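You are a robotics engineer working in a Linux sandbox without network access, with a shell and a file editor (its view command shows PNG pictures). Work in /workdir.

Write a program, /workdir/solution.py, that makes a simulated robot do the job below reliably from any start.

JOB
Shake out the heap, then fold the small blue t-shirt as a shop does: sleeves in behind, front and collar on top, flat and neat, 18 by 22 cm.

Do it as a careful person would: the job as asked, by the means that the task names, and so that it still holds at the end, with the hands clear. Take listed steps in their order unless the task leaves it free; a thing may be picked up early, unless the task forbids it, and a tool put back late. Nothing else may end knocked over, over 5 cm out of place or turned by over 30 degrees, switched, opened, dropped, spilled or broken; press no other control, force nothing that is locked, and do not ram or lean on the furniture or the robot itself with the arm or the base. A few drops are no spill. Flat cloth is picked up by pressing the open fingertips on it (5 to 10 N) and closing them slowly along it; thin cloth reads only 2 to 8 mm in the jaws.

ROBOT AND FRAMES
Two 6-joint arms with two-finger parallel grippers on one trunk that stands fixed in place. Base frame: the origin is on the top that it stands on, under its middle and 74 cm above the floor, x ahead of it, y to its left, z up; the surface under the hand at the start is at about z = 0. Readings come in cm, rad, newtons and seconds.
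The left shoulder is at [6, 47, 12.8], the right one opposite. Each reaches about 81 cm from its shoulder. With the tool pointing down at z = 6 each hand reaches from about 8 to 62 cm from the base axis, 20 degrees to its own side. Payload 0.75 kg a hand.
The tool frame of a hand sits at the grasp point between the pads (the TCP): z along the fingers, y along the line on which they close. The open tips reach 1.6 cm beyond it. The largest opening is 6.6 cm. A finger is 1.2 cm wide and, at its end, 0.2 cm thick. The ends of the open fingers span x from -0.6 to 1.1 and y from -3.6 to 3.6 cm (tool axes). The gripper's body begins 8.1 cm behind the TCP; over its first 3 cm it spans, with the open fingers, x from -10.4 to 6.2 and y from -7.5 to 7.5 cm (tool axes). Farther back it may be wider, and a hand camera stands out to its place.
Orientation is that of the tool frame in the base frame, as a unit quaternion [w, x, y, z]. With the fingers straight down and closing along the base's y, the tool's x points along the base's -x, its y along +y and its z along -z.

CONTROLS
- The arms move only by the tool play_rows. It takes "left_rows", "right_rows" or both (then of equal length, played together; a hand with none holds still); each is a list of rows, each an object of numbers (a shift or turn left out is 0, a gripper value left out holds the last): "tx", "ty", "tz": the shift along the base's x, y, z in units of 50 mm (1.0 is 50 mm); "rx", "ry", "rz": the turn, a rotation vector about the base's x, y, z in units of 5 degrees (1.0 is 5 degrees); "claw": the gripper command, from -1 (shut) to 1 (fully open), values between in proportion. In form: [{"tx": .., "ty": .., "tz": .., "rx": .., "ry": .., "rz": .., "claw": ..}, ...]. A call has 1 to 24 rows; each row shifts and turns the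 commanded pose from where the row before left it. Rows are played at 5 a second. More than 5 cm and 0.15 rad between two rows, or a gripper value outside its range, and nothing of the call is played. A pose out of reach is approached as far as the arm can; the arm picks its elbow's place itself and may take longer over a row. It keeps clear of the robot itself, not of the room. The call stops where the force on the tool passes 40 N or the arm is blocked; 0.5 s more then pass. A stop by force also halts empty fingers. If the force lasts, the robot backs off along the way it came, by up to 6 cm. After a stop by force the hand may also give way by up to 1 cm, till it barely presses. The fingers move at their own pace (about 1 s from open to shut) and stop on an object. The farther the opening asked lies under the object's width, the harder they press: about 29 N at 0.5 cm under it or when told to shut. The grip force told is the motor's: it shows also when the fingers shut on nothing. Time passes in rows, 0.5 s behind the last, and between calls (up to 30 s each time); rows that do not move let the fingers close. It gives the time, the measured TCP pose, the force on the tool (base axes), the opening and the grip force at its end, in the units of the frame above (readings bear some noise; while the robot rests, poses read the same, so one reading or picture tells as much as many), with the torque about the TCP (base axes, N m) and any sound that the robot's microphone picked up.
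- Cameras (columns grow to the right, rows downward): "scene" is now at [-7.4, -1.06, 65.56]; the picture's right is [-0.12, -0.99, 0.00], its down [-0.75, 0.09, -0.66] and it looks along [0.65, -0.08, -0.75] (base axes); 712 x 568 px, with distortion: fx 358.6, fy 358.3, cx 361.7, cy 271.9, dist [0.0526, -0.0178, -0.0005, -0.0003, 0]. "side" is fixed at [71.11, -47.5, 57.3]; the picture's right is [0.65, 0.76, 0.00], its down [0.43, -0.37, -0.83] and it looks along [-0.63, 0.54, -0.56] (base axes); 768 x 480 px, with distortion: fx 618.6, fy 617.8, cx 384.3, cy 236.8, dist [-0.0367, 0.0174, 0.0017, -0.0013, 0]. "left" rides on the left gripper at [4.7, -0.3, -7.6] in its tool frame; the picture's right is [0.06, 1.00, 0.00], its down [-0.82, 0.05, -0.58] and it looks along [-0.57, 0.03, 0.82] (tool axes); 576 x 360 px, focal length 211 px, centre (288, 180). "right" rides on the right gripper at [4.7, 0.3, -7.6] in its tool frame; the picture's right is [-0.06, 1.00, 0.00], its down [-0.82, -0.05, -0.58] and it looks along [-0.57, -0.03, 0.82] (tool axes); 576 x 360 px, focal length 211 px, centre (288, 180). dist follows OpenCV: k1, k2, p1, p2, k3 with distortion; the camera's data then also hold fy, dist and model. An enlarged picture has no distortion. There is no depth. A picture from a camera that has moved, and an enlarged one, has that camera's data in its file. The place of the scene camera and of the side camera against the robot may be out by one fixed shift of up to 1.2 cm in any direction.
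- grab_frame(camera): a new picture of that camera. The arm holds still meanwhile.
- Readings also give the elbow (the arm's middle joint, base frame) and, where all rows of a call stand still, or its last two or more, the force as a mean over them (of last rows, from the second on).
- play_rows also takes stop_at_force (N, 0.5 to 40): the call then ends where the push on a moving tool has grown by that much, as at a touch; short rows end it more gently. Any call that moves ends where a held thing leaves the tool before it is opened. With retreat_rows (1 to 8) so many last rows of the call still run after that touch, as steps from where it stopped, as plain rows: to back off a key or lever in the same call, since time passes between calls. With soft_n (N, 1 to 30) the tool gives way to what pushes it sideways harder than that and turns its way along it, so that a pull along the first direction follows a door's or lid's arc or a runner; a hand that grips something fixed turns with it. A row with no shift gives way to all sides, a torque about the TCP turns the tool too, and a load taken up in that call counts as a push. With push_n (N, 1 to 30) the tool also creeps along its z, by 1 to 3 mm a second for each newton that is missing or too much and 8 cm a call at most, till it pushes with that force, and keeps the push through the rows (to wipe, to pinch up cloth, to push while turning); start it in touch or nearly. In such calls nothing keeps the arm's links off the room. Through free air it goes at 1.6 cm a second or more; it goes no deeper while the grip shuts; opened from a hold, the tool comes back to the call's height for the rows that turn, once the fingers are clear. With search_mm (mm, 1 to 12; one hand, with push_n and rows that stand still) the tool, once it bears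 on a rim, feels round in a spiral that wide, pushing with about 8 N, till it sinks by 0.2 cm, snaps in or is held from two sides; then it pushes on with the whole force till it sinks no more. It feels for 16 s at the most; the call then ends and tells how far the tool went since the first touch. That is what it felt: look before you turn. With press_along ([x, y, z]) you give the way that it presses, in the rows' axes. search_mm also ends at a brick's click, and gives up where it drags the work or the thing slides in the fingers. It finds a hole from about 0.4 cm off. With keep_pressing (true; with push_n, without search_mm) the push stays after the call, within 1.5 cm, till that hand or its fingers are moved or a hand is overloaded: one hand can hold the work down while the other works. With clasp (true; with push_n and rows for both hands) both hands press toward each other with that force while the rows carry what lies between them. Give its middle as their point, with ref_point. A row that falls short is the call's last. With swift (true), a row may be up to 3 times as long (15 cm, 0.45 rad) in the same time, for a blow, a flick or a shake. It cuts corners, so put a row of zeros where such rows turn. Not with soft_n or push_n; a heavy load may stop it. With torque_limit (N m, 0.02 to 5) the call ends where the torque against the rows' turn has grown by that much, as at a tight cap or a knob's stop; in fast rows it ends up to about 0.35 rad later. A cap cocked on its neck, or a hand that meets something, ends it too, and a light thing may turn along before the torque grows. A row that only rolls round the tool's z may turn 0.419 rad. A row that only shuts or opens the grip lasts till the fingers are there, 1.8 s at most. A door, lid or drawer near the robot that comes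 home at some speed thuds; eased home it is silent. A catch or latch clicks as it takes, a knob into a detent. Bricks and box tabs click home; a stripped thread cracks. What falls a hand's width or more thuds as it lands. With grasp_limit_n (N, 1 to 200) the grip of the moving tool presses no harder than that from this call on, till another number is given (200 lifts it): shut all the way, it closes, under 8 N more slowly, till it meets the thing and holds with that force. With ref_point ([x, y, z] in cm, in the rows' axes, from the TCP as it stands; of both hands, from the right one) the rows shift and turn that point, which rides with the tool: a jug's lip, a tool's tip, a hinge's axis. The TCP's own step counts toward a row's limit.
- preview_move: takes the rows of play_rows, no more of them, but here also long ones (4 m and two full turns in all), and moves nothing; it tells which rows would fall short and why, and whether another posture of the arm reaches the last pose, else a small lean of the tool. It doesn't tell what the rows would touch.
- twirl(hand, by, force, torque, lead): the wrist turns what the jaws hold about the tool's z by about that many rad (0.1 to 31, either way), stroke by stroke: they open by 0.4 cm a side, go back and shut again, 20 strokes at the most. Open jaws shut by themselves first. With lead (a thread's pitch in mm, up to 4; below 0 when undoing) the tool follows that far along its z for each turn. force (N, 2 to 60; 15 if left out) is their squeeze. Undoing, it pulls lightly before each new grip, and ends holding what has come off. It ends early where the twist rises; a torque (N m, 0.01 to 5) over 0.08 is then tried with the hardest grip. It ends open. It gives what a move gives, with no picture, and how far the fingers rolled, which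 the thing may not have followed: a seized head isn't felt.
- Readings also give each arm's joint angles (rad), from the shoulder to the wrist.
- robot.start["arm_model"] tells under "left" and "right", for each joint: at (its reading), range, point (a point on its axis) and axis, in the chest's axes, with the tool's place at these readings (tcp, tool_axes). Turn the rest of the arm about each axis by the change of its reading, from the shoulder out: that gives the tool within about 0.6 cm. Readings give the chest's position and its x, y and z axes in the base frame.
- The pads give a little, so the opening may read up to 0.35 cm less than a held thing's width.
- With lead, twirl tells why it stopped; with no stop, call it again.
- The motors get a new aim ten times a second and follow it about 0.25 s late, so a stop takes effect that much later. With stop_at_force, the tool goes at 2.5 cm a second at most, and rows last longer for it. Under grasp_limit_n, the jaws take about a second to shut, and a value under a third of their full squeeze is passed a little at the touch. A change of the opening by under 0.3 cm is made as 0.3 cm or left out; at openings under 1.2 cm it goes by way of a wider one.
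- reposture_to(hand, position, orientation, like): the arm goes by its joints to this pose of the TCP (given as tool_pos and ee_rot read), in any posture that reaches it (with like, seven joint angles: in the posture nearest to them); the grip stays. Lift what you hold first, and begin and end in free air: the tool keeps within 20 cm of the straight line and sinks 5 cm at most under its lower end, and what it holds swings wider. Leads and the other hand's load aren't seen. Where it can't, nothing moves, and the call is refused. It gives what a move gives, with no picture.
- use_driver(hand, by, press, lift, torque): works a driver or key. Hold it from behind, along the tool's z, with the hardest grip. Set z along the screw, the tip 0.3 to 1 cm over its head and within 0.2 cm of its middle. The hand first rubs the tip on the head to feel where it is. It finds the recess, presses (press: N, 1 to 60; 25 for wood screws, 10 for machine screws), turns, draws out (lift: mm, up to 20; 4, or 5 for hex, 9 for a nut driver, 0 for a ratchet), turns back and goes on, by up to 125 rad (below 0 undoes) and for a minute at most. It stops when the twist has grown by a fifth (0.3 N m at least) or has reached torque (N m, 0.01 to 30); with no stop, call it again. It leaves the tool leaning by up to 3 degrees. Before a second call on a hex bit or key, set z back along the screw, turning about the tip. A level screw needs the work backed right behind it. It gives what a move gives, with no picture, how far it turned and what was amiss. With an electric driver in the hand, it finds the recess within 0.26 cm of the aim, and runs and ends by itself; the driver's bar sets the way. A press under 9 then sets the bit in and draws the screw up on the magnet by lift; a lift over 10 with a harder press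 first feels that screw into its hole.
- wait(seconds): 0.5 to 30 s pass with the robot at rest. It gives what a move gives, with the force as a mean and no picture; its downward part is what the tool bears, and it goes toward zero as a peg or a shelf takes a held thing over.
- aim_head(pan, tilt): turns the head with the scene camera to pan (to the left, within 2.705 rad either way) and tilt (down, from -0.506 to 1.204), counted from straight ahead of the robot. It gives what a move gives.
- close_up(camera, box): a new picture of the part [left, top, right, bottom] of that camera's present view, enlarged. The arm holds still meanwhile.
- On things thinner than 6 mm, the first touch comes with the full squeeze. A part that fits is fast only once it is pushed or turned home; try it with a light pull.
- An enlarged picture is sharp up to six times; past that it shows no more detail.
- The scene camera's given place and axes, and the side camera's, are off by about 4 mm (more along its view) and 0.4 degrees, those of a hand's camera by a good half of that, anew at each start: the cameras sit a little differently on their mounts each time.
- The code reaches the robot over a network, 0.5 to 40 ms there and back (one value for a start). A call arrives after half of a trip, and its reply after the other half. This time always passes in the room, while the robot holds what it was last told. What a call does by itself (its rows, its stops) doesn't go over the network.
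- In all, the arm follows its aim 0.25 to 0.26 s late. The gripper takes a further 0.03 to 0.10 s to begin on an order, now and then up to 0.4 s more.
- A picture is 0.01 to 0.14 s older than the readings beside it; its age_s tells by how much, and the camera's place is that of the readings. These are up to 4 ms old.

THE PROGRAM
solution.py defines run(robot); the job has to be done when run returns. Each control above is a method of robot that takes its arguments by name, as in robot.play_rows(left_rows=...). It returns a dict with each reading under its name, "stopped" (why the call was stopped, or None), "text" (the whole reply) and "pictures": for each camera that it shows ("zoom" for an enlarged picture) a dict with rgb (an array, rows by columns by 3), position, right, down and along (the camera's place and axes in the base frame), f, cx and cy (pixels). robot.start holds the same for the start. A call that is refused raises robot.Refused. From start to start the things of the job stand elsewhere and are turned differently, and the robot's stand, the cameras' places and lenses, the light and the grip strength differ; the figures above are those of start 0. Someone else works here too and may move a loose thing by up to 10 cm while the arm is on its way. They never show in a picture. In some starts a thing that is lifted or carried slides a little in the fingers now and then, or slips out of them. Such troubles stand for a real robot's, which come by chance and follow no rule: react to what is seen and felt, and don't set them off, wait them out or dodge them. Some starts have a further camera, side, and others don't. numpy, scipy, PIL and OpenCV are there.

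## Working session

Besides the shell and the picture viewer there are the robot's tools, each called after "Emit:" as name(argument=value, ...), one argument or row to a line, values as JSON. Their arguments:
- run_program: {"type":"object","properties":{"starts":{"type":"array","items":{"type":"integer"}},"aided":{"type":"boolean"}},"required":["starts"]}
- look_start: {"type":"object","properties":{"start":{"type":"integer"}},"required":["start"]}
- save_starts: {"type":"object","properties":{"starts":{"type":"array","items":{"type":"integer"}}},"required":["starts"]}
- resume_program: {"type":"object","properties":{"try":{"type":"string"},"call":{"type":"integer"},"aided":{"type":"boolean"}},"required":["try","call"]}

Start 0 reads:
t: 0.0
left_tool_pos: [28.96, 2.1, 23.07]
left_ee_rot: [-0.004, 0.001, 1.0, 0.006]
left_contact_force: [0.2, 0.4, 0.0]
left_ft_torque: [0.02, -0.02, 0.0]
left_gripper_width: 6.6
left_gripper_force: 0.2
left_joint angles: [1.098, 0.616, 0.0, 0.644, 0.0, 1.897, 1.096]
left_elbow: [16.1, 27.21, 33.91]
right_tool_pos: [36.18, -29.81, 27.26]
right_ee_rot: [-0.003, -0.001, 1.0, -0.003]
right_contact_force: [0.1, -0.1, 0.5]
right_ft_torque: [-0.01, 0.0, 0.0]
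right_gripper_width: 6.6
right_gripper_force: 0.0
right_joint angles: [0.518, -0.024, 0.0, 1.45, -0.002, 1.724, 0.517]
right_elbow: [10.5, -44.41, 42.91]
chest position: [0.0, 0.01, 12.82]
chest axes: [[1.0, -0.0002, 0.0], [0.0002, 1.0, 0.0], [0.0, 0.0, 1.0]]
head pan, tilt: [-0.124, 0.853]
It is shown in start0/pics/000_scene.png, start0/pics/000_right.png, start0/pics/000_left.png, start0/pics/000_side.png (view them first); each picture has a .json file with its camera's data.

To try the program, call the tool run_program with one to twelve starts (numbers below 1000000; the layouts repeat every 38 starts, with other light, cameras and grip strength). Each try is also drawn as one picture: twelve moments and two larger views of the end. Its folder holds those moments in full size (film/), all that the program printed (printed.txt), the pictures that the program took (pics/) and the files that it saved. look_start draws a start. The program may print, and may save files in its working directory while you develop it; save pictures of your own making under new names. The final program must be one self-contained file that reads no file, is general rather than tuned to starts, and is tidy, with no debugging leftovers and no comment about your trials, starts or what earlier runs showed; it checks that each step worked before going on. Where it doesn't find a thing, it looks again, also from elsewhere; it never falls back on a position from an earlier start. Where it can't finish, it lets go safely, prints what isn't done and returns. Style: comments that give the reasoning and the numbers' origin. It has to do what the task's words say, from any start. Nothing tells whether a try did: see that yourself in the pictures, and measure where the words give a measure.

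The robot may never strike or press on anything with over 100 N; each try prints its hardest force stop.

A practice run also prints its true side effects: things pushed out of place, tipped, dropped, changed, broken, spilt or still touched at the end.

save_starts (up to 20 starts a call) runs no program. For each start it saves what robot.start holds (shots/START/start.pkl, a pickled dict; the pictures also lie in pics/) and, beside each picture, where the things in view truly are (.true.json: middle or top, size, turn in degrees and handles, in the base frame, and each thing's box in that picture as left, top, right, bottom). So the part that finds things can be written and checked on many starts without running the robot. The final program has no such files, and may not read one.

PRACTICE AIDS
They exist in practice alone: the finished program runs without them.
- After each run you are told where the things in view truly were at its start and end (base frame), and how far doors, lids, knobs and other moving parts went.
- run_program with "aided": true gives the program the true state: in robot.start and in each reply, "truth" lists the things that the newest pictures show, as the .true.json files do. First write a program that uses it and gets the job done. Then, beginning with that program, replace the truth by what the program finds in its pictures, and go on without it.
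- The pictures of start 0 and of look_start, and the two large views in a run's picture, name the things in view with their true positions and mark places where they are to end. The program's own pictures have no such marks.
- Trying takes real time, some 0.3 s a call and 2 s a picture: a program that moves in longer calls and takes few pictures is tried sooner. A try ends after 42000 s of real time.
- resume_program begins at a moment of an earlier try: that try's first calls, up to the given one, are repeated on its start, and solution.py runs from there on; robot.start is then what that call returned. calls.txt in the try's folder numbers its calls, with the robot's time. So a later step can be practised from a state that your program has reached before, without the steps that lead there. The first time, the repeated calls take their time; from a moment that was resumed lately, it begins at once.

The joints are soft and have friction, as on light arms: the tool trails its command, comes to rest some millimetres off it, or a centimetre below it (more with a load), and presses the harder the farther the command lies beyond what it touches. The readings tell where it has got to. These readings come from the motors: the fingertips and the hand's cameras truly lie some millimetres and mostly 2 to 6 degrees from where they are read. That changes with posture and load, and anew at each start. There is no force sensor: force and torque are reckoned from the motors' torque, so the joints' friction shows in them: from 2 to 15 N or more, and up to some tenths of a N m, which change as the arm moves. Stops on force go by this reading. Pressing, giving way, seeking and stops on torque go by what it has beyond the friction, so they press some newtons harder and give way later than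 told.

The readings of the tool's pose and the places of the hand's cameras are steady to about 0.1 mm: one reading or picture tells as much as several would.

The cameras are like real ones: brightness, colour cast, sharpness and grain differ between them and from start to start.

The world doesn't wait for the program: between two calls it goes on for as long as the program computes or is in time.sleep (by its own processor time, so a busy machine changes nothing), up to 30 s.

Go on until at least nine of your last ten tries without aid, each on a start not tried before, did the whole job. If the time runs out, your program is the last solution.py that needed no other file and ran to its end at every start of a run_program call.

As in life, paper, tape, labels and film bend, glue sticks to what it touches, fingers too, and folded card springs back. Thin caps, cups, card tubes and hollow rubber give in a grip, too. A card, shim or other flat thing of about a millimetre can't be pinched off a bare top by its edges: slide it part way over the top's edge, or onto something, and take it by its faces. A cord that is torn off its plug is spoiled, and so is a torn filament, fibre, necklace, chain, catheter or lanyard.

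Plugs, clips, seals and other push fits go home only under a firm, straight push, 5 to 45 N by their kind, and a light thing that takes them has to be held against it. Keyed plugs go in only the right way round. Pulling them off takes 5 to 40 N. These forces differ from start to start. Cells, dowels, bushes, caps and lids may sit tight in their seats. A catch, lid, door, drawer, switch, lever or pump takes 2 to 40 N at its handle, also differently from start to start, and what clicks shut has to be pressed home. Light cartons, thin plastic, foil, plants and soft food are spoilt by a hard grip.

```bash
cd /workdir; ls -laR . | head -50; cat start0/pics/*.json; nproc; free -g; python3 -V; pip list 2>/dev/null
```

```text
.:
total 16
drwxr-xr-x  4 agent agent 4096 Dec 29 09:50 .
drwxr-xr-x 22 root  root  4096 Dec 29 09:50 ..
drwxr-xr-x  2 agent agent 4096 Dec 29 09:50 pics
drwxr-xr-x  3 agent agent 4096 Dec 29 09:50 start0

./pics:
total 8
drwxr-xr-x 2 agent agent 4096 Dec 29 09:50 .
drwxr-xr-x 4 agent agent 4096 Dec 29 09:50 ..

./start0:
total 12
drwxr-xr-x 3 agent agent 4096 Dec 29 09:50 .
drwxr-xr-x 4 agent agent 4096 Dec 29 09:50 ..
drwxr-xr-x 2 agent agent 4096 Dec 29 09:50 pics

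./start0/pics:
total 1664
drwxr-xr-x 2 agent agent   4096 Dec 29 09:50 .
drwxr-xr-x 3 agent agent   4096 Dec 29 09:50 ..
-rw-r--r-- 1 agent agent    191 Jan  1  1970 000_left.json
-rw-r--r-- 1 agent agent 326424 Jan  1  1970 000_left.png
-rw-r--r-- 1 agent agent    196 Jan  1  1970 000_right.json
-rw-r--r-- 1 agent agent 332685 Jan  1  1970 000_right.png
-rw-r--r-- 1 agent agent    275 Jan  1  1970 000_scene.json
-rw-r--r-- 1 agent agent 541788 Jan  1  1970 000_scene.png
-rw-r--r-- 1 agent agent    269 Jan  1  1970 000_side.json
-rw-r--r-- 1 agent agent 469507 Jan  1  1970 000_side.png
{"position": [24.32, 1.75, 30.71], "right": [-0.0566, 0.9983, 0.012], "down": [0.8199, 0.0396, 0.571], "along": [0.5696, 0.0421, -0.8208], "f": 211.2, "cx": 288.0, "cy": 180.0, "age_s": 0.05}{"position": [31.45, -29.54, 34.89], "right": [0.0591, 0.9982, -0.0076], "down": [0.8199, -0.0442, 0.5707], "along": [0.5694, -0.04, -0.8211], "f": 211.2, "cx": 288.0, "cy": 180.0, "age_s": 0.031}{"position": [-7.4, -1.06, 65.56], "right": [-0.1232, -0.9924, 0.0], "down": [-0.7484, 0.0929, -0.6567], "along": [0.6517, -0.0809, -0.7541], "f": 358.6, "cx": 361.7, "cy": 271.9, "fy": 358.3, "dist": [0.0526, -0.0178, -0.0005, -0.0003, 0], "model": "radial", "age_s": 0.038}{"position": [71.11, -47.5, 57.3], "right": [0.6482, 0.7615, 0.0], "down": [0.43, -0.3661, -0.8253], "along": [-0.6284, 0.535, -0.5647], "f": 618.6, "cx": 384.3, "cy": 236.8, "fy": 617.8, "dist": [-0.0367, 0.0174, 0.0017, -0.0013, 0], "model": "radial", "age_s": 0.022}2
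               total        used        free      shared  buff/cache   available
Mem:               3           0           3           0           0           3
Swap:              0           0           0
Python 3.13.15
```

View /workdir/start0/pics/000_scene.png

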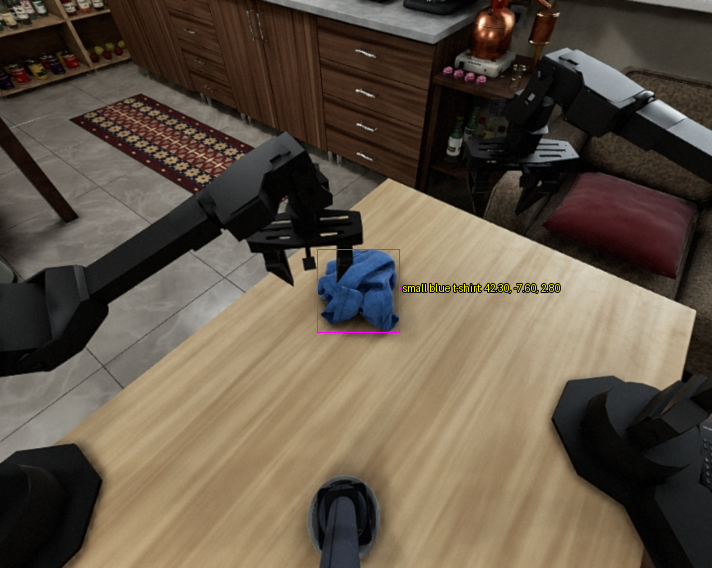

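View /workdir/start0/pics/000_right.png

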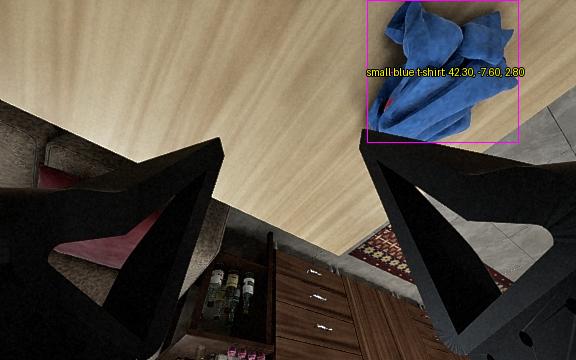

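View /workdir/start0/pics/000_left.png

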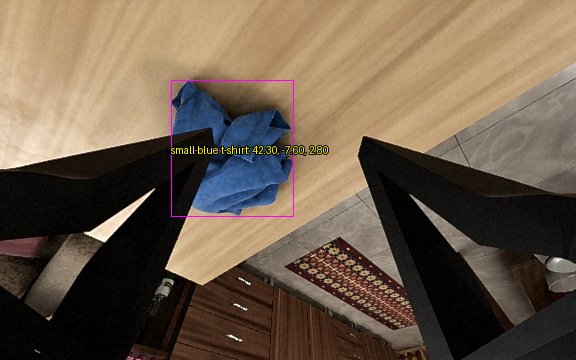

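View /workdir/start0/pics/000_side.png

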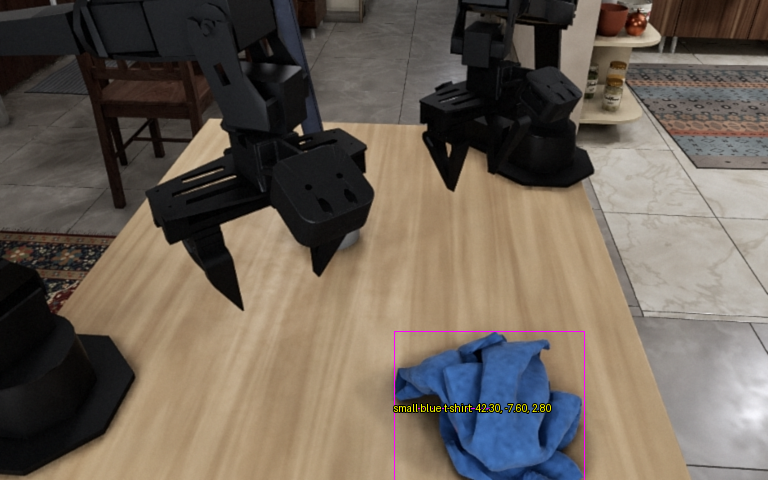

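Emit:
save_starts(
  starts=[0,1,2,3,4,5,6,7,8,9,10,11,12,13,14,15,16,17,18,19],
)

```text
shots/0: start.pkl, pics/000_scene.true.json, pics/000_right.true.json, pics/000_left.true.json, pics/000_side.true.json
shots/1: start.pkl, pics/000_scene.true.json, pics/000_right.true.json, pics/000_left.true.json, pics/000_side.true.json
shots/2: start.pkl, pics/000_scene.true.json, pics/000_right.true.json, pics/000_left.true.json, pics/000_side.true.json
shots/3: start.pkl, pics/000_scene.true.json, pics/000_right.true.json, pics/000_left.true.json, pics/000_side.true.json
shots/4: start.pkl, pics/000_scene.true.json, pics/000_right.true.json, pics/000_left.true.json, pics/000_side.true.json
shots/5: start.pkl, pics/000_scene.true.json, pics/000_right.true.json, pics/000_left.true.json, pics/000_side.true.json
shots/6: start.pkl, pics/000_scene.true.json, pics/000_right.true.json, pics/000_left.true.json, pics/000_side.true.json
shots/7: start.pkl, pics/000_scene.true.json, pics/000_right.true.json, pics/000_left.true.json, pics/000_side.true.json
shots/8: start.pkl, pics/000_scene.true.json, pics/000_right.true.json, pics/000_left.true.json, pics/000_side.true.json
shots/9: start.pkl, pics/000_scene.true.json, pics/000_right.true.json, pics/000_left.true.json, pics/000_side.true.json
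shots/10: start.pkl, pics/000_scene.true.json, pics/000_right.true.json, pics/000_left.true.json, pics/000_side.true.json
shots/11: start.pkl, pics/000_scene.true.json, pics/000_right.true.json, pics/000_left.true.json, pics/000_side.true.json
shots/12: start.pkl, pics/000_scene.true.json, pics/000_right.true.json, pics/000_left.true.json, pics/000_side.true.json
shots/13: start.pkl, pics/000_scene.true.json, pics/000_right.true.json, pics/000_left.true.json, pics/000_side.true.json
shots/14: start.pkl, pics/000_scene.true.json, pics/000_right.true.json, pics/000_left.true.json, pics/000_side.true.json
shots/15: start.pkl, pics/000_scene.true.json, pics/000_right.true.json, pics/000_left.true.json, pics/000_side.true.json
shots/16: start.pkl, pics/000_scene.true.json, pics/000_right.true.json, pics/000_left.true.json, pics/000_side.true.json
shots/17: start.pkl, pics/000_scene.true.json, pics/000_right.true.json, pics/000_left.true.json, pics/000_side.true.json
shots/18: start.pkl, pics/000_scene.true.json, pics/000_right.true.json, pics/000_left.true.json, pics/000_side.true.json
shots/19: start.pkl, pics/000_scene.true.json, pics/000_right.true.json, pics/000_left.true.json, pics/000_side.true.json
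```

Emit:
look_start(
  start=1,
)

```text
t: 0.0
left_tool_pos: [32.59, 13.93, 23.19]
left_ee_rot: [-0.004, 0.001, 1.0, 0.005]
left_contact_force: [-0.2, -0.1, 0.6]
left_ft_torque: [0.03, 0.0, -0.02]
left_gripper_width: 6.6
left_gripper_force: 0.1
left_joint angles: [0.894, 0.236, 0.0, 1.248, 0.0, 1.67, 0.89]
left_elbow: [13.99, 37.01, 40.6]
right_tool_pos: [33.22, -12.28, 23.18]
right_ee_rot: [-0.004, -0.001, 1.0, -0.004]
right_contact_force: [0.1, 0.3, 0.6]
right_ft_torque: [-0.04, 0.0, -0.02]
right_gripper_width: 6.6
right_gripper_force: 0.1
right_joint angles: [0.906, 0.3, 0.0, 1.155, 0.002, 1.698, 0.902]
right_elbow: [14.99, -35.6, 39.71]
chest position: [0.01, 0.02, 12.81]
chest axes: [[1.0, -0.0002, 0.0], [0.0002, 1.0, 0.0], [0.0, 0.0, 1.0]]
head pan, tilt: [-0.164, 1.185]
pictures: runs/002_start1/pics/000_scene.png, runs/002_start1/pics/000_right.png, runs/002_start1/pics/000_left.png, runs/002_start1/pics/000_side.png
```

Emit:
save_starts(
  starts=[20,21,22,23,24,25,26,27,28,29,30,31,32,33,34,35,36,37],
)

```text
shots/20: start.pkl, pics/000_scene.true.json, pics/000_right.true.json, pics/000_left.true.json, pics/000_side.true.json
shots/21: start.pkl, pics/000_scene.true.json, pics/000_right.true.json, pics/000_left.true.json, pics/000_side.true.json
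shots/22: start.pkl, pics/000_scene.true.json, pics/000_right.true.json, pics/000_left.true.json, pics/000_side.true.json
shots/23: start.pkl, pics/000_scene.true.json, pics/000_right.true.json, pics/000_left.true.json, pics/000_side.true.json
shots/24: start.pkl, pics/000_scene.true.json, pics/000_right.true.json, pics/000_left.true.json, pics/000_side.true.json
shots/25: start.pkl, pics/000_scene.true.json, pics/000_right.true.json, pics/000_left.true.json, pics/000_side.true.json
shots/26: start.pkl, pics/000_scene.true.json, pics/000_right.true.json, pics/000_left.true.json, pics/000_side.true.json
shots/27: start.pkl, pics/000_scene.true.json, pics/000_right.true.json, pics/000_left.true.json, pics/000_side.true.json
shots/28: start.pkl, pics/000_scene.true.json, pics/000_right.true.json, pics/000_left.true.json, pics/000_side.true.json
shots/29: start.pkl, pics/000_scene.true.json, pics/000_right.true.json, pics/000_left.true.json, pics/000_side.true.json
shots/30: start.pkl, pics/000_scene.true.json, pics/000_right.true.json, pics/000_left.true.json, pics/000_side.true.json
shots/31: start.pkl, pics/000_scene.true.json, pics/000_right.true.json, pics/000_left.true.json, pics/000_side.true.json
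shots/32: start.pkl, pics/000_scene.true.json, pics/000_right.true.json, pics/000_left.true.json, pics/000_side.true.json
shots/33: start.pkl, pics/000_scene.true.json, pics/000_right.true.json, pics/000_left.true.json, pics/000_side.true.json
shots/34: start.pkl, pics/000_scene.true.json, pics/000_right.true.json, pics/000_left.true.json, pics/000_side.true.json
shots/35: start.pkl, pics/000_scene.true.json, pics/000_right.true.json, pics/000_left.true.json, pics/000_side.true.json
shots/36: start.pkl, pics/000_scene.true.json, pics/000_right.true.json, pics/000_left.true.json, pics/000_side.true.json
shots/37: start.pkl, pics/000_scene.true.json, pics/000_right.true.json, pics/000_left.true.json, pics/000_side.true.json
```

```bash
cd /workdir; cat shots/0/pics/000_scene.true.json; echo; python3 -c "
import pickle,pprint
d=pickle.load(open('shots/0/start.pkl','rb'))
for k,v in d.items():
    if k=='pictures':
        for c,p in v.items(): print(c,{a:(b if a!='rgb' else b.shape) for a,b in p.items()})
    else: print(k, repr(v))
"; python3 -c "import numpy,scipy,cv2,PIL;print(numpy.__version__,scipy.__version__,cv2.__version__,PIL.__version__)"; which gcc g++ cc clang; python3 -c "
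import pkgutil
print([m.name for m in pkgutil.iter_modules() if 'site-packages' in str(m.module_finder)])"
```

```text
{"time_s": 0.0, "things": [{"name": "small blue t-shirt", "centre": [42.3, -7.6, 2.8], "corners": [[36.2, 1.8, 1.1], [30.3, -11.6, 0.8], [48.5, -15.4, 3.8], [54.3, -7.5, 1.3]], "top_z": 7.3, "own_corners": [[48.2, -4.8, 0.2], [40.4, -0.1, 0.2], [36.3, 0.0, 0.1], [51.0, -11.0, 0.1]], "lies_open": 0.2, "neck": [33.4, -12.6, 0.2], "box": [317, 249, 399, 332]}]}
stopped None
text 't: 0.0\nleft_tool_pos: [28.96, 2.1, 23.07]\nleft_ee_rot: [-0.004, 0.001, 1.0, 0.006]\nleft_contact_force: [0.2, 0.4, 0.0]\nleft_ft_torque: [0.02, -0.02, 0.0]\nleft_gripper_width: 6.6\nleft_gripper_force: 0.2\nleft_joint angles: [1.098, 0.616, 0.0, 0.644, 0.0, 1.897, 1.096]\nleft_elbow: [16.1, 27.21, 33.91]\nright_tool_pos: [36.18, -29.81, 27.26]\nright_ee_rot: [-0.003, -0.001, 1.0, -0.003]\nright_contact_force: [0.1, -0.1, 0.5]\nright_ft_torque: [-0.01, 0.0, 0.0]\nright_gripper_width: 6.6\nright_gripper_force: 0.0\nright_joint angles: [0.518, -0.024, 0.0, 1.45, -0.002, 1.724, 0.517]\nright_elbow: [10.5, -44.41, 42.91]\nchest position: [0.0, 0.01, 12.82]\nchest axes: [[1.0, -0.0002, 0.0], [0.0002, 1.0, 0.0], [0.0, 0.0, 1.0]]\nhead pan, tilt: [-0.124, 0.853]'
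t 0.0
left_tool_pos [28.96, 2.1, 23.07]
left_ee_rot [-0.004, 0.001, 1.0, 0.006]
left_contact_force [0.2, 0.4, 0.0]
left_ft_torque [0.02, -0.02, 0.0]
left_gripper_width 6.6
left_gripper_force 0.2
left_joint angles [1.098, 0.616, 0.0, 0.644, 0.0, 1.897, 1.096]
left_elbow [16.1, 27.21, 33.91]
right_tool_pos [36.18, -29.81, 27.26]
right_ee_rot [-0.003, -0.001, 1.0, -0.003]
right_contact_force [0.1, -0.1, 0.5]
right_ft_torque [-0.01, 0.0, 0.0]
right_gripper_width 6.6
right_gripper_force 0.0
right_joint angles [0.518, -0.024, 0.0, 1.45, -0.002, 1.724, 0.517]
right_elbow [10.5, -44.41, 42.91]
chest position [0.0, 0.01, 12.82]
chest axes [[1.0, -0.0002, 0.0], [0.0002, 1.0, 0.0], [0.0, 0.0, 1.0]]
head pan, tilt [-0.124, 0.853]
scene {'position': array([-7.4 , -1.06, 65.56]), 'right': array([-0.1232, -0.9924,  0.    ]), 'down': array([-0.7484,  0.0929, -0.6567]), 'along': array([ 0.6517, -0.0809, -0.7541]), 'f': 358.6, 'cx': 361.7, 'cy': 271.9, 'fy': 358.3, 'dist': array([ 0.0526, -0.0178, -0.0005, -0.0003,  0.    ]), 'model': 'radial', 'age_s': 0.038, 'rgb': (568, 712, 3)}
right {'position': array([ 31.45, -29.54,  34.89]), 'right': array([ 0.0591,  0.9982, -0.0076]), 'down': array([ 0.8199, -0.0442,  0.5707]), 'along': array([ 0.5694, -0.04  , -0.8211]), 'f': 211.2, 'cx': 288.0, 'cy': 180.0, 'age_s': 0.031, 'rgb': (360, 576, 3)}
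left {'position': array([24.32,  1.75, 30.71]), 'right': array([-0.0566,  0.9983,  0.012 ]), 'down': array([0.8199, 0.0396, 0.571 ]), 'along': array([ 0.5696,  0.0421, -0.8208]), 'f': 211.2, 'cx': 288.0, 'cy': 180.0, 'age_s': 0.05, 'rgb': (360, 576, 3)}
side {'position': array([ 71.11, -47.5 ,  57.3 ]), 'right': array([0.6482, 0.7615, 0.    ]), 'down': array([ 0.43  , -0.3661, -0.8253]), 'along': array([-0.6284,  0.535 , -0.5647]), 'f': 618.6, 'cx': 384.3, 'cy': 236.8, 'fy': 617.8, 'dist': array([-0.0367,  0.0174,  0.0017, -0.0013,  0.    ]), 'model': 'radial', 'age_s': 0.022, 'rgb': (480, 768, 3)}
arm_model {'left': {'at': [1.09834, 0.61558, 0.0, 0.64368, 0.00087, 1.89735, 1.09607], 'range': [[-3.05433, 3.05433], [-1.81514, 1.22173], [0.0, 0.0], [0.03491, 3.10669], [-3.05433, 3.05433], [-1.8326, 2.19911], [-3.05433, 3.05433]], 'point': [[6.0, 47.0, -4.8], [6.0, 47.0, 0.0], [6.0, 47.0, 0.0], [16.09, 27.25, 21.06], [24.76, 10.29, 27.19], [29.09, 1.82, 30.25], [29.01, 1.95, 19.78]], 'axis': [[0.0, 0.0, -1.0], [0.8905, 0.455, 0.0], [0.0, 0.0, 0.0], [0.8905, 0.455, 0.0], [-0.4331, 0.8476, -0.3065], [0.8906, 0.4548, -0.0008], [0.0075, -0.0129, 0.9999]], 'slides': [False, False, False, False, False, False, False], 'tcp': [28.95, 2.08, 10.28], 'tool_axes': [[-1.0, 0.0018, 0.0068], [0.0019, 0.9999, 0.0129], [-0.0067, 0.0129, -0.9999]]}, 'right': {'at': [0.51871, -0.02391, 0.0, 1.45107, -0.00122, 1.72386, 0.51592], 'range': [[-3.05433, 3.05433], [-1.81514, 1.22173], [0.0, 0.0], [0.03491, 3.10669], [-3.05433, 3.05433], [-1.8326, 2.19911], [-3.05433, 3.05433]], 'point': [[6.0, -47.0, -4.8], [6.0, -47.0, 0.0], [6.0, -47.0, 0.0], [10.55, -44.41, 30.14], [27.74, -34.59, 33.0], [36.33, -29.69, 34.44], [36.25, -29.75, 23.96]], 'axis': [[0.0, 0.0, 1.0], [-0.4957, 0.8685, 0.0], [0.0, 0.0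, 0.0], [-0.4957, 0.8685, 0.0], [0.8595, 0.4906, 0.1432], [-0.4956, 0.8686, -0.0012], [-0.0075, -0.0057, -1.0]], 'slides': [False, False, False, False, False, False, False], 'tcp': [36.19, -29.8, 14.46], 'tool_axes': [[-1.0, -0.0018, 0.0067], [-0.0018, 1.0, -0.0057], [-0.0067, -0.0057, -1.0]]}}
2.3.5 1.16.1 4.12.0 12.3.0
['OpenGL', 'PIL', 'absl', 'etils', 'fsspec', 'glfw', 'importlib_resources', 'mujoco', 'numpy', 'scipy', 'typing_extensions', 'zipp']which: no gcc in (/usr/local/sbin:/usr/local/bin:/usr/sbin:/usr/bin:/sbin:/bin)
which: no g++ in (/usr/local/sbin:/usr/local/bin:/usr/sbin:/usr/bin:/sbin:/bin)
which: no cc in (/usr/local/sbin:/usr/local/bin:/usr/sbin:/usr/bin:/sbin:/bin)
which: no clang in (/usr/local/sbin:/usr/local/bin:/usr/sbin:/usr/bin:/sbin:/bin)
```

```bash
cd /workdir; mkdir -p v; cat > montage.py <<'E'
import sys, numpy as np
from PIL import Image, ImageDraw
def montage(ims, cols, w, out, labels=None):
    ims=[Image.open(i).convert('RGB') if isinstance(i,str) else (Image.fromarray(i) if isinstance(i,np.ndarray) else i) for i in ims]
    h=max(int(i.height*w/i.width) for i in ims)
    rows=(len(ims)+cols-1)//cols
    M=Image.new('RGB',(cols*w,rows*h))
    for k,i in enumerate(ims):
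        t=i.resize((w,int(i.height*w/i.width)),Image.LANCZOS)
        if labels: ImageDraw.Draw(t).text((3,3),str(labels[k]),fill=(255,255,0))
        M.paste(t,((k%cols)*w,(k//cols)*h))
    M.save(out)
if __name__=='__main__':
    out,cols,w=sys.argv[1],int(sys.argv[2]),int(sys.argv[3])
    fs=sys.argv[4:]
    montage(fs,cols,w,out,[f.split('/')[-1] for f in fs])
E
python3 -c "
from montage import *
import pickle,json
montage([f'shots/{i}/pics/000_scene.png' for i in range(20)],5,380,'v/a.png',range(20))
montage([f'shots/{i}/pics/000_scene.png' for i in range(20,38)],5,380,'v/b.png',range(20,38))
for i in range(38):
    d=pickle.load(open(f'shots/{i}/start.pkl','rb'))
    t=json.load(open(f'shots/{i}/pics/000_scene.true.json'))['things']
    s=d['pictures']['scene']
    print(i,[(x['name'][:12],x.get('centre'),x.get('top_z'),x.get('lies_open')) for x in t],s['position'],round(s['f']),s['rgb'].shape[:2],d['head pan, tilt'],'side' in d['pictures'] and d['pictures']['side']['position'], d['left_elbow'][2])
"
```

```text
0 [('small blue t', [42.3, -7.6, 2.8], 7.3, 0.2)] [-7.4  -1.06 65.56] 359 (568, 712) [-0.124, 0.853] [ 71.11 -47.5   57.3 ] 33.91
1 [('small blue t', [25.9, -1.4, 2.8], 7.3, 0.2)] [-9.88 -1.01 63.07] 368 (568, 712) [-0.164, 1.185] [ -1.05 -38.2   69.86] 40.6
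2 [('small blue t', [18.6, -25.0, 2.8], 7.3, 0.2)] [-11.79  -5.62  63.73] 304 (568, 712) [-0.929, 1.087] [-32.23 -44.41  72.55] 43.11
3 [('small blue t', [33.4, 1.9, 2.8], 7.3, 0.21)] [-9.49 -1.83 63.51] 307 (568, 712) [-0.274, 1.117] [88.34  4.78 54.65] 41.91
4 [('small blue t', [24.9, -25.3, 2.8], 7.3, 0.2)] [-10.07  -3.2   63.49] 279 (568, 712) [-0.496, 1.121] [-18.88 -38.34  85.17] 43.01
5 [('small blue t', [26.6, 1.6, 2.8], 7.3, 0.2)] [-9.77  0.55 63.11] 323 (568, 712) [0.087, 1.178] [-13.47  46.93  53.42] 41.18
6 [('small blue t', [28.4, -23.8, 2.8], 7.3, 0.2)] [-8.77 -5.21 65.92] 295 (568, 712) [-0.623, 0.813] [-43.46 -20.4   72.89] 43.09
7 [('small blue t', [18.8, 14.6, 2.8], 7.3, 0.2)] [-9.96  3.05 63.51] 376 (568, 712) [0.468, 1.117] [ 17.52 -78.62  72.57] 43.29
8 [('small blue t', [21.2, 16.2, 2.8], 7.3, 0.21)] [-10.17   2.09  63.06] 308 (568, 712) [0.344, 1.187] [91.57 28.9  62.62] 42.39
9 [('small blue t', [20.5, -20.3, 2.8], 7.3, 0.21)] [-8.87 -3.43 64.61] 344 (568, 712) [-0.449, 0.967] [77.18 62.75 72.5 ] 43.1
10 [('small blue t', [33.9, -10.1, 2.8], 7.3, 0.2)] [-9.11  0.27 63.62] 290 (568, 712) [0.038, 1.103] [60.35 27.92 63.2 ] 36.91
11 [('small blue t', [29.9, -5.3, 2.8], 7.3, 0.21)] [-9.38 -1.46 63.53] 312 (568, 712) [-0.216, 1.115] [ -9.98 -44.9   55.03] 42.1
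12 [('small blue t', [32.7, 2.5, 2.8], 7.3, 0.2)] [-8.18 -1.28 64.63] 304 (568, 712) [-0.162, 0.967] [ -5.78 -31.52  69.49] 41.31
13 [('small blue t', [33.9, 2.8, 2.8], 7.3, 0.21)] [-8.24 -0.52 64.45] 355 (568, 712) [-0.066, 0.988] [-6.44 44.78 66.13] 41.99
14 [('small blue t', [28.4, 8.2, 2.8], 7.3, 0.2)] [-9.27  1.48 63.62] 277 (568, 712) [0.216, 1.103] [ 82.13 -10.2   56.31] 41.8
15 [('small blue t', [29.7, 4.3, 2.8], 7.3, 0.21)] [-7.93  0.89 64.85] 311 (568, 712) [0.11, 0.939] [ -0.32 -43.84  66.32] 41.7
16 [('small blue t', [36.7, -12.2, 2.8], 7.3, 0.21)] [-8.15 -1.82 64.78] 311 (568, 712) [-0.227, 0.948] [ -6.19 -44.21  59.45] 33.2
17 [('small blue t', [29.2, -12.3, 2.8], 7.3, 0.2)] [-7.68 -1.36 65.23] 355 (568, 712) [-0.162, 0.894] [-14.54 -39.38  83.94] 43.09
18 [('small blue t', [32.6, 3.5, 2.8], 7.3, 0.21)] [-7.86  1.97 65.16] 280 (568, 712) [0.237, 0.901] [ -0.89 -33.89  73.25] 41.5
19 [('small blue t', [47.9, -9.7, 2.8], 7.3, 0.2)] [-6.86 -2.68 67.  ] 293 (568, 712) [-0.284, 0.695] [85.04 -6.85 61.49] 33.71
20 [('small blue t', [41.9, -8.5, 2.8], 7.3, 0.21)] [-7.87 -3.68 65.95] 279 (568, 712) [-0.426, 0.81] [82.24 -1.96 58.06] 36.5
21 [('small blue t', [28.9, 4.3, 2.8], 7.3, 0.2)] [-8.8   2.43 64.28] 374 (568, 712) [0.326, 1.011] [78.83 36.82 54.96] 42.01
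22 [('small blue t', [14.7, -20.7, 2.8], 7.3, 0.2)] [-12.22  -4.79  63.01] 307 (568, 712) [-0.902, 1.196] [83.37 18.09 81.4 ] 43.1
23 [('small blue t', [22.0, -28.5, 2.8], 7.3, 0.2)] [-10.55  -5.59  64.49] 313 (568, 712) [-0.798, 0.983] [84.13 -2.59 88.49] 43.08
24 [('small blue t', [39.3, -11.7, 2.8], 7.3, 0.21)] [-9.13 -3.2  64.25] 290 (568, 712) [-0.436, 1.014] [113.98   3.57  74.  ] 37.69
25 [('small blue t', [31.9, -8.1, 2.8], 7.3, 0.2)] [-7.2   0.08 65.75] 280 (568, 712) [0.009, 0.833] [ 86.2  -21.4   55.94] 39.72
26 [('small blue t', [39.9, -2.2, 2.8], 7.3, 0.2)] [-7.34  0.85 65.61] 350 (568, 712) [0.098, 0.848] [69.   24.56 67.33] 40.9
27 [('small blue t', [18.4, -12.8, 2.8], 7.3, 0.21)] [-11.27  -3.81  62.98] 291 (568, 712) [-0.677, 1.201] [ 97.64 -12.    75.26] 43.11
28 [('small blue t', [37.0, -2.1, 2.8], 7.3, 0.21)] [-9.05 -1.37 63.78] 282 (568, 712) [-0.195, 1.079] [-4.01 31.24 71.09] 40.29
29 [('small blue t', [23.9, -18.7, 2.8], 7.3, 0.2)] [-8.15 -2.14 64.88] 292 (568, 712) [-0.265, 0.935] [-10.91 -40.36  89.7 ] 43.0
30 [('small blue t', [25.7, -0.8, 2.8], 7.3, 0.2)] [-7.76  0.96 65.06] 288 (568, 712) [0.115, 0.913] [76.8   6.42 63.85] 41.7
31 [('small blue t', [16.1, -16.6, 2.8], 7.3, 0.2)] [-10.28  -2.42  63.09] 283 (568, 712) [-0.4, 1.183] [ 99.31 -31.11  61.88] 43.12
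32 [('small blue t', [27.9, -3.1, 2.8], 7.3, 0.2)] [-9.91 -2.38 63.33] 301 (568, 712) [-0.372, 1.145] [68.17  4.38 74.14] 42.2
33 [('small blue t', [26.2, -3.2, 2.8], 7.3, 0.21)] [-8.94  0.1  63.76] 307 (568, 712) [0.014, 1.082] [ -7.25 -42.59  57.04] 42.51
34 [('small blue t', [24.5, -19.6, 2.8], 7.3, 0.2)] [-10.34  -5.16  64.35] 355 (568, 712) [-0.738, 1.002] [-24.81 -35.3   96.8 ] 43.0
35 [('small blue t', [24.2, -26.9, 2.8], 7.3, 0.2)] [-8.34 -3.87 65.44] 343 (568, 712) [-0.468, 0.867] [-19.4  -28.29  94.85] 43.11
36 [('small blue t', [38.1, -14.6, 2.8], 7.3, 0.2)] [-8.84 -0.7  63.89] 368 (568, 712) [-0.098, 1.065] [ 81.76 -35.9   58.16] 35.31
37 [('small blue t', [12.7, -24.1, 2.8], 7.3, 0.2)] [-10.96  -4.77  63.66] 320 (568, 712) [-0.757, 1.098] [75.39 -5.47 96.92] 43.09
```

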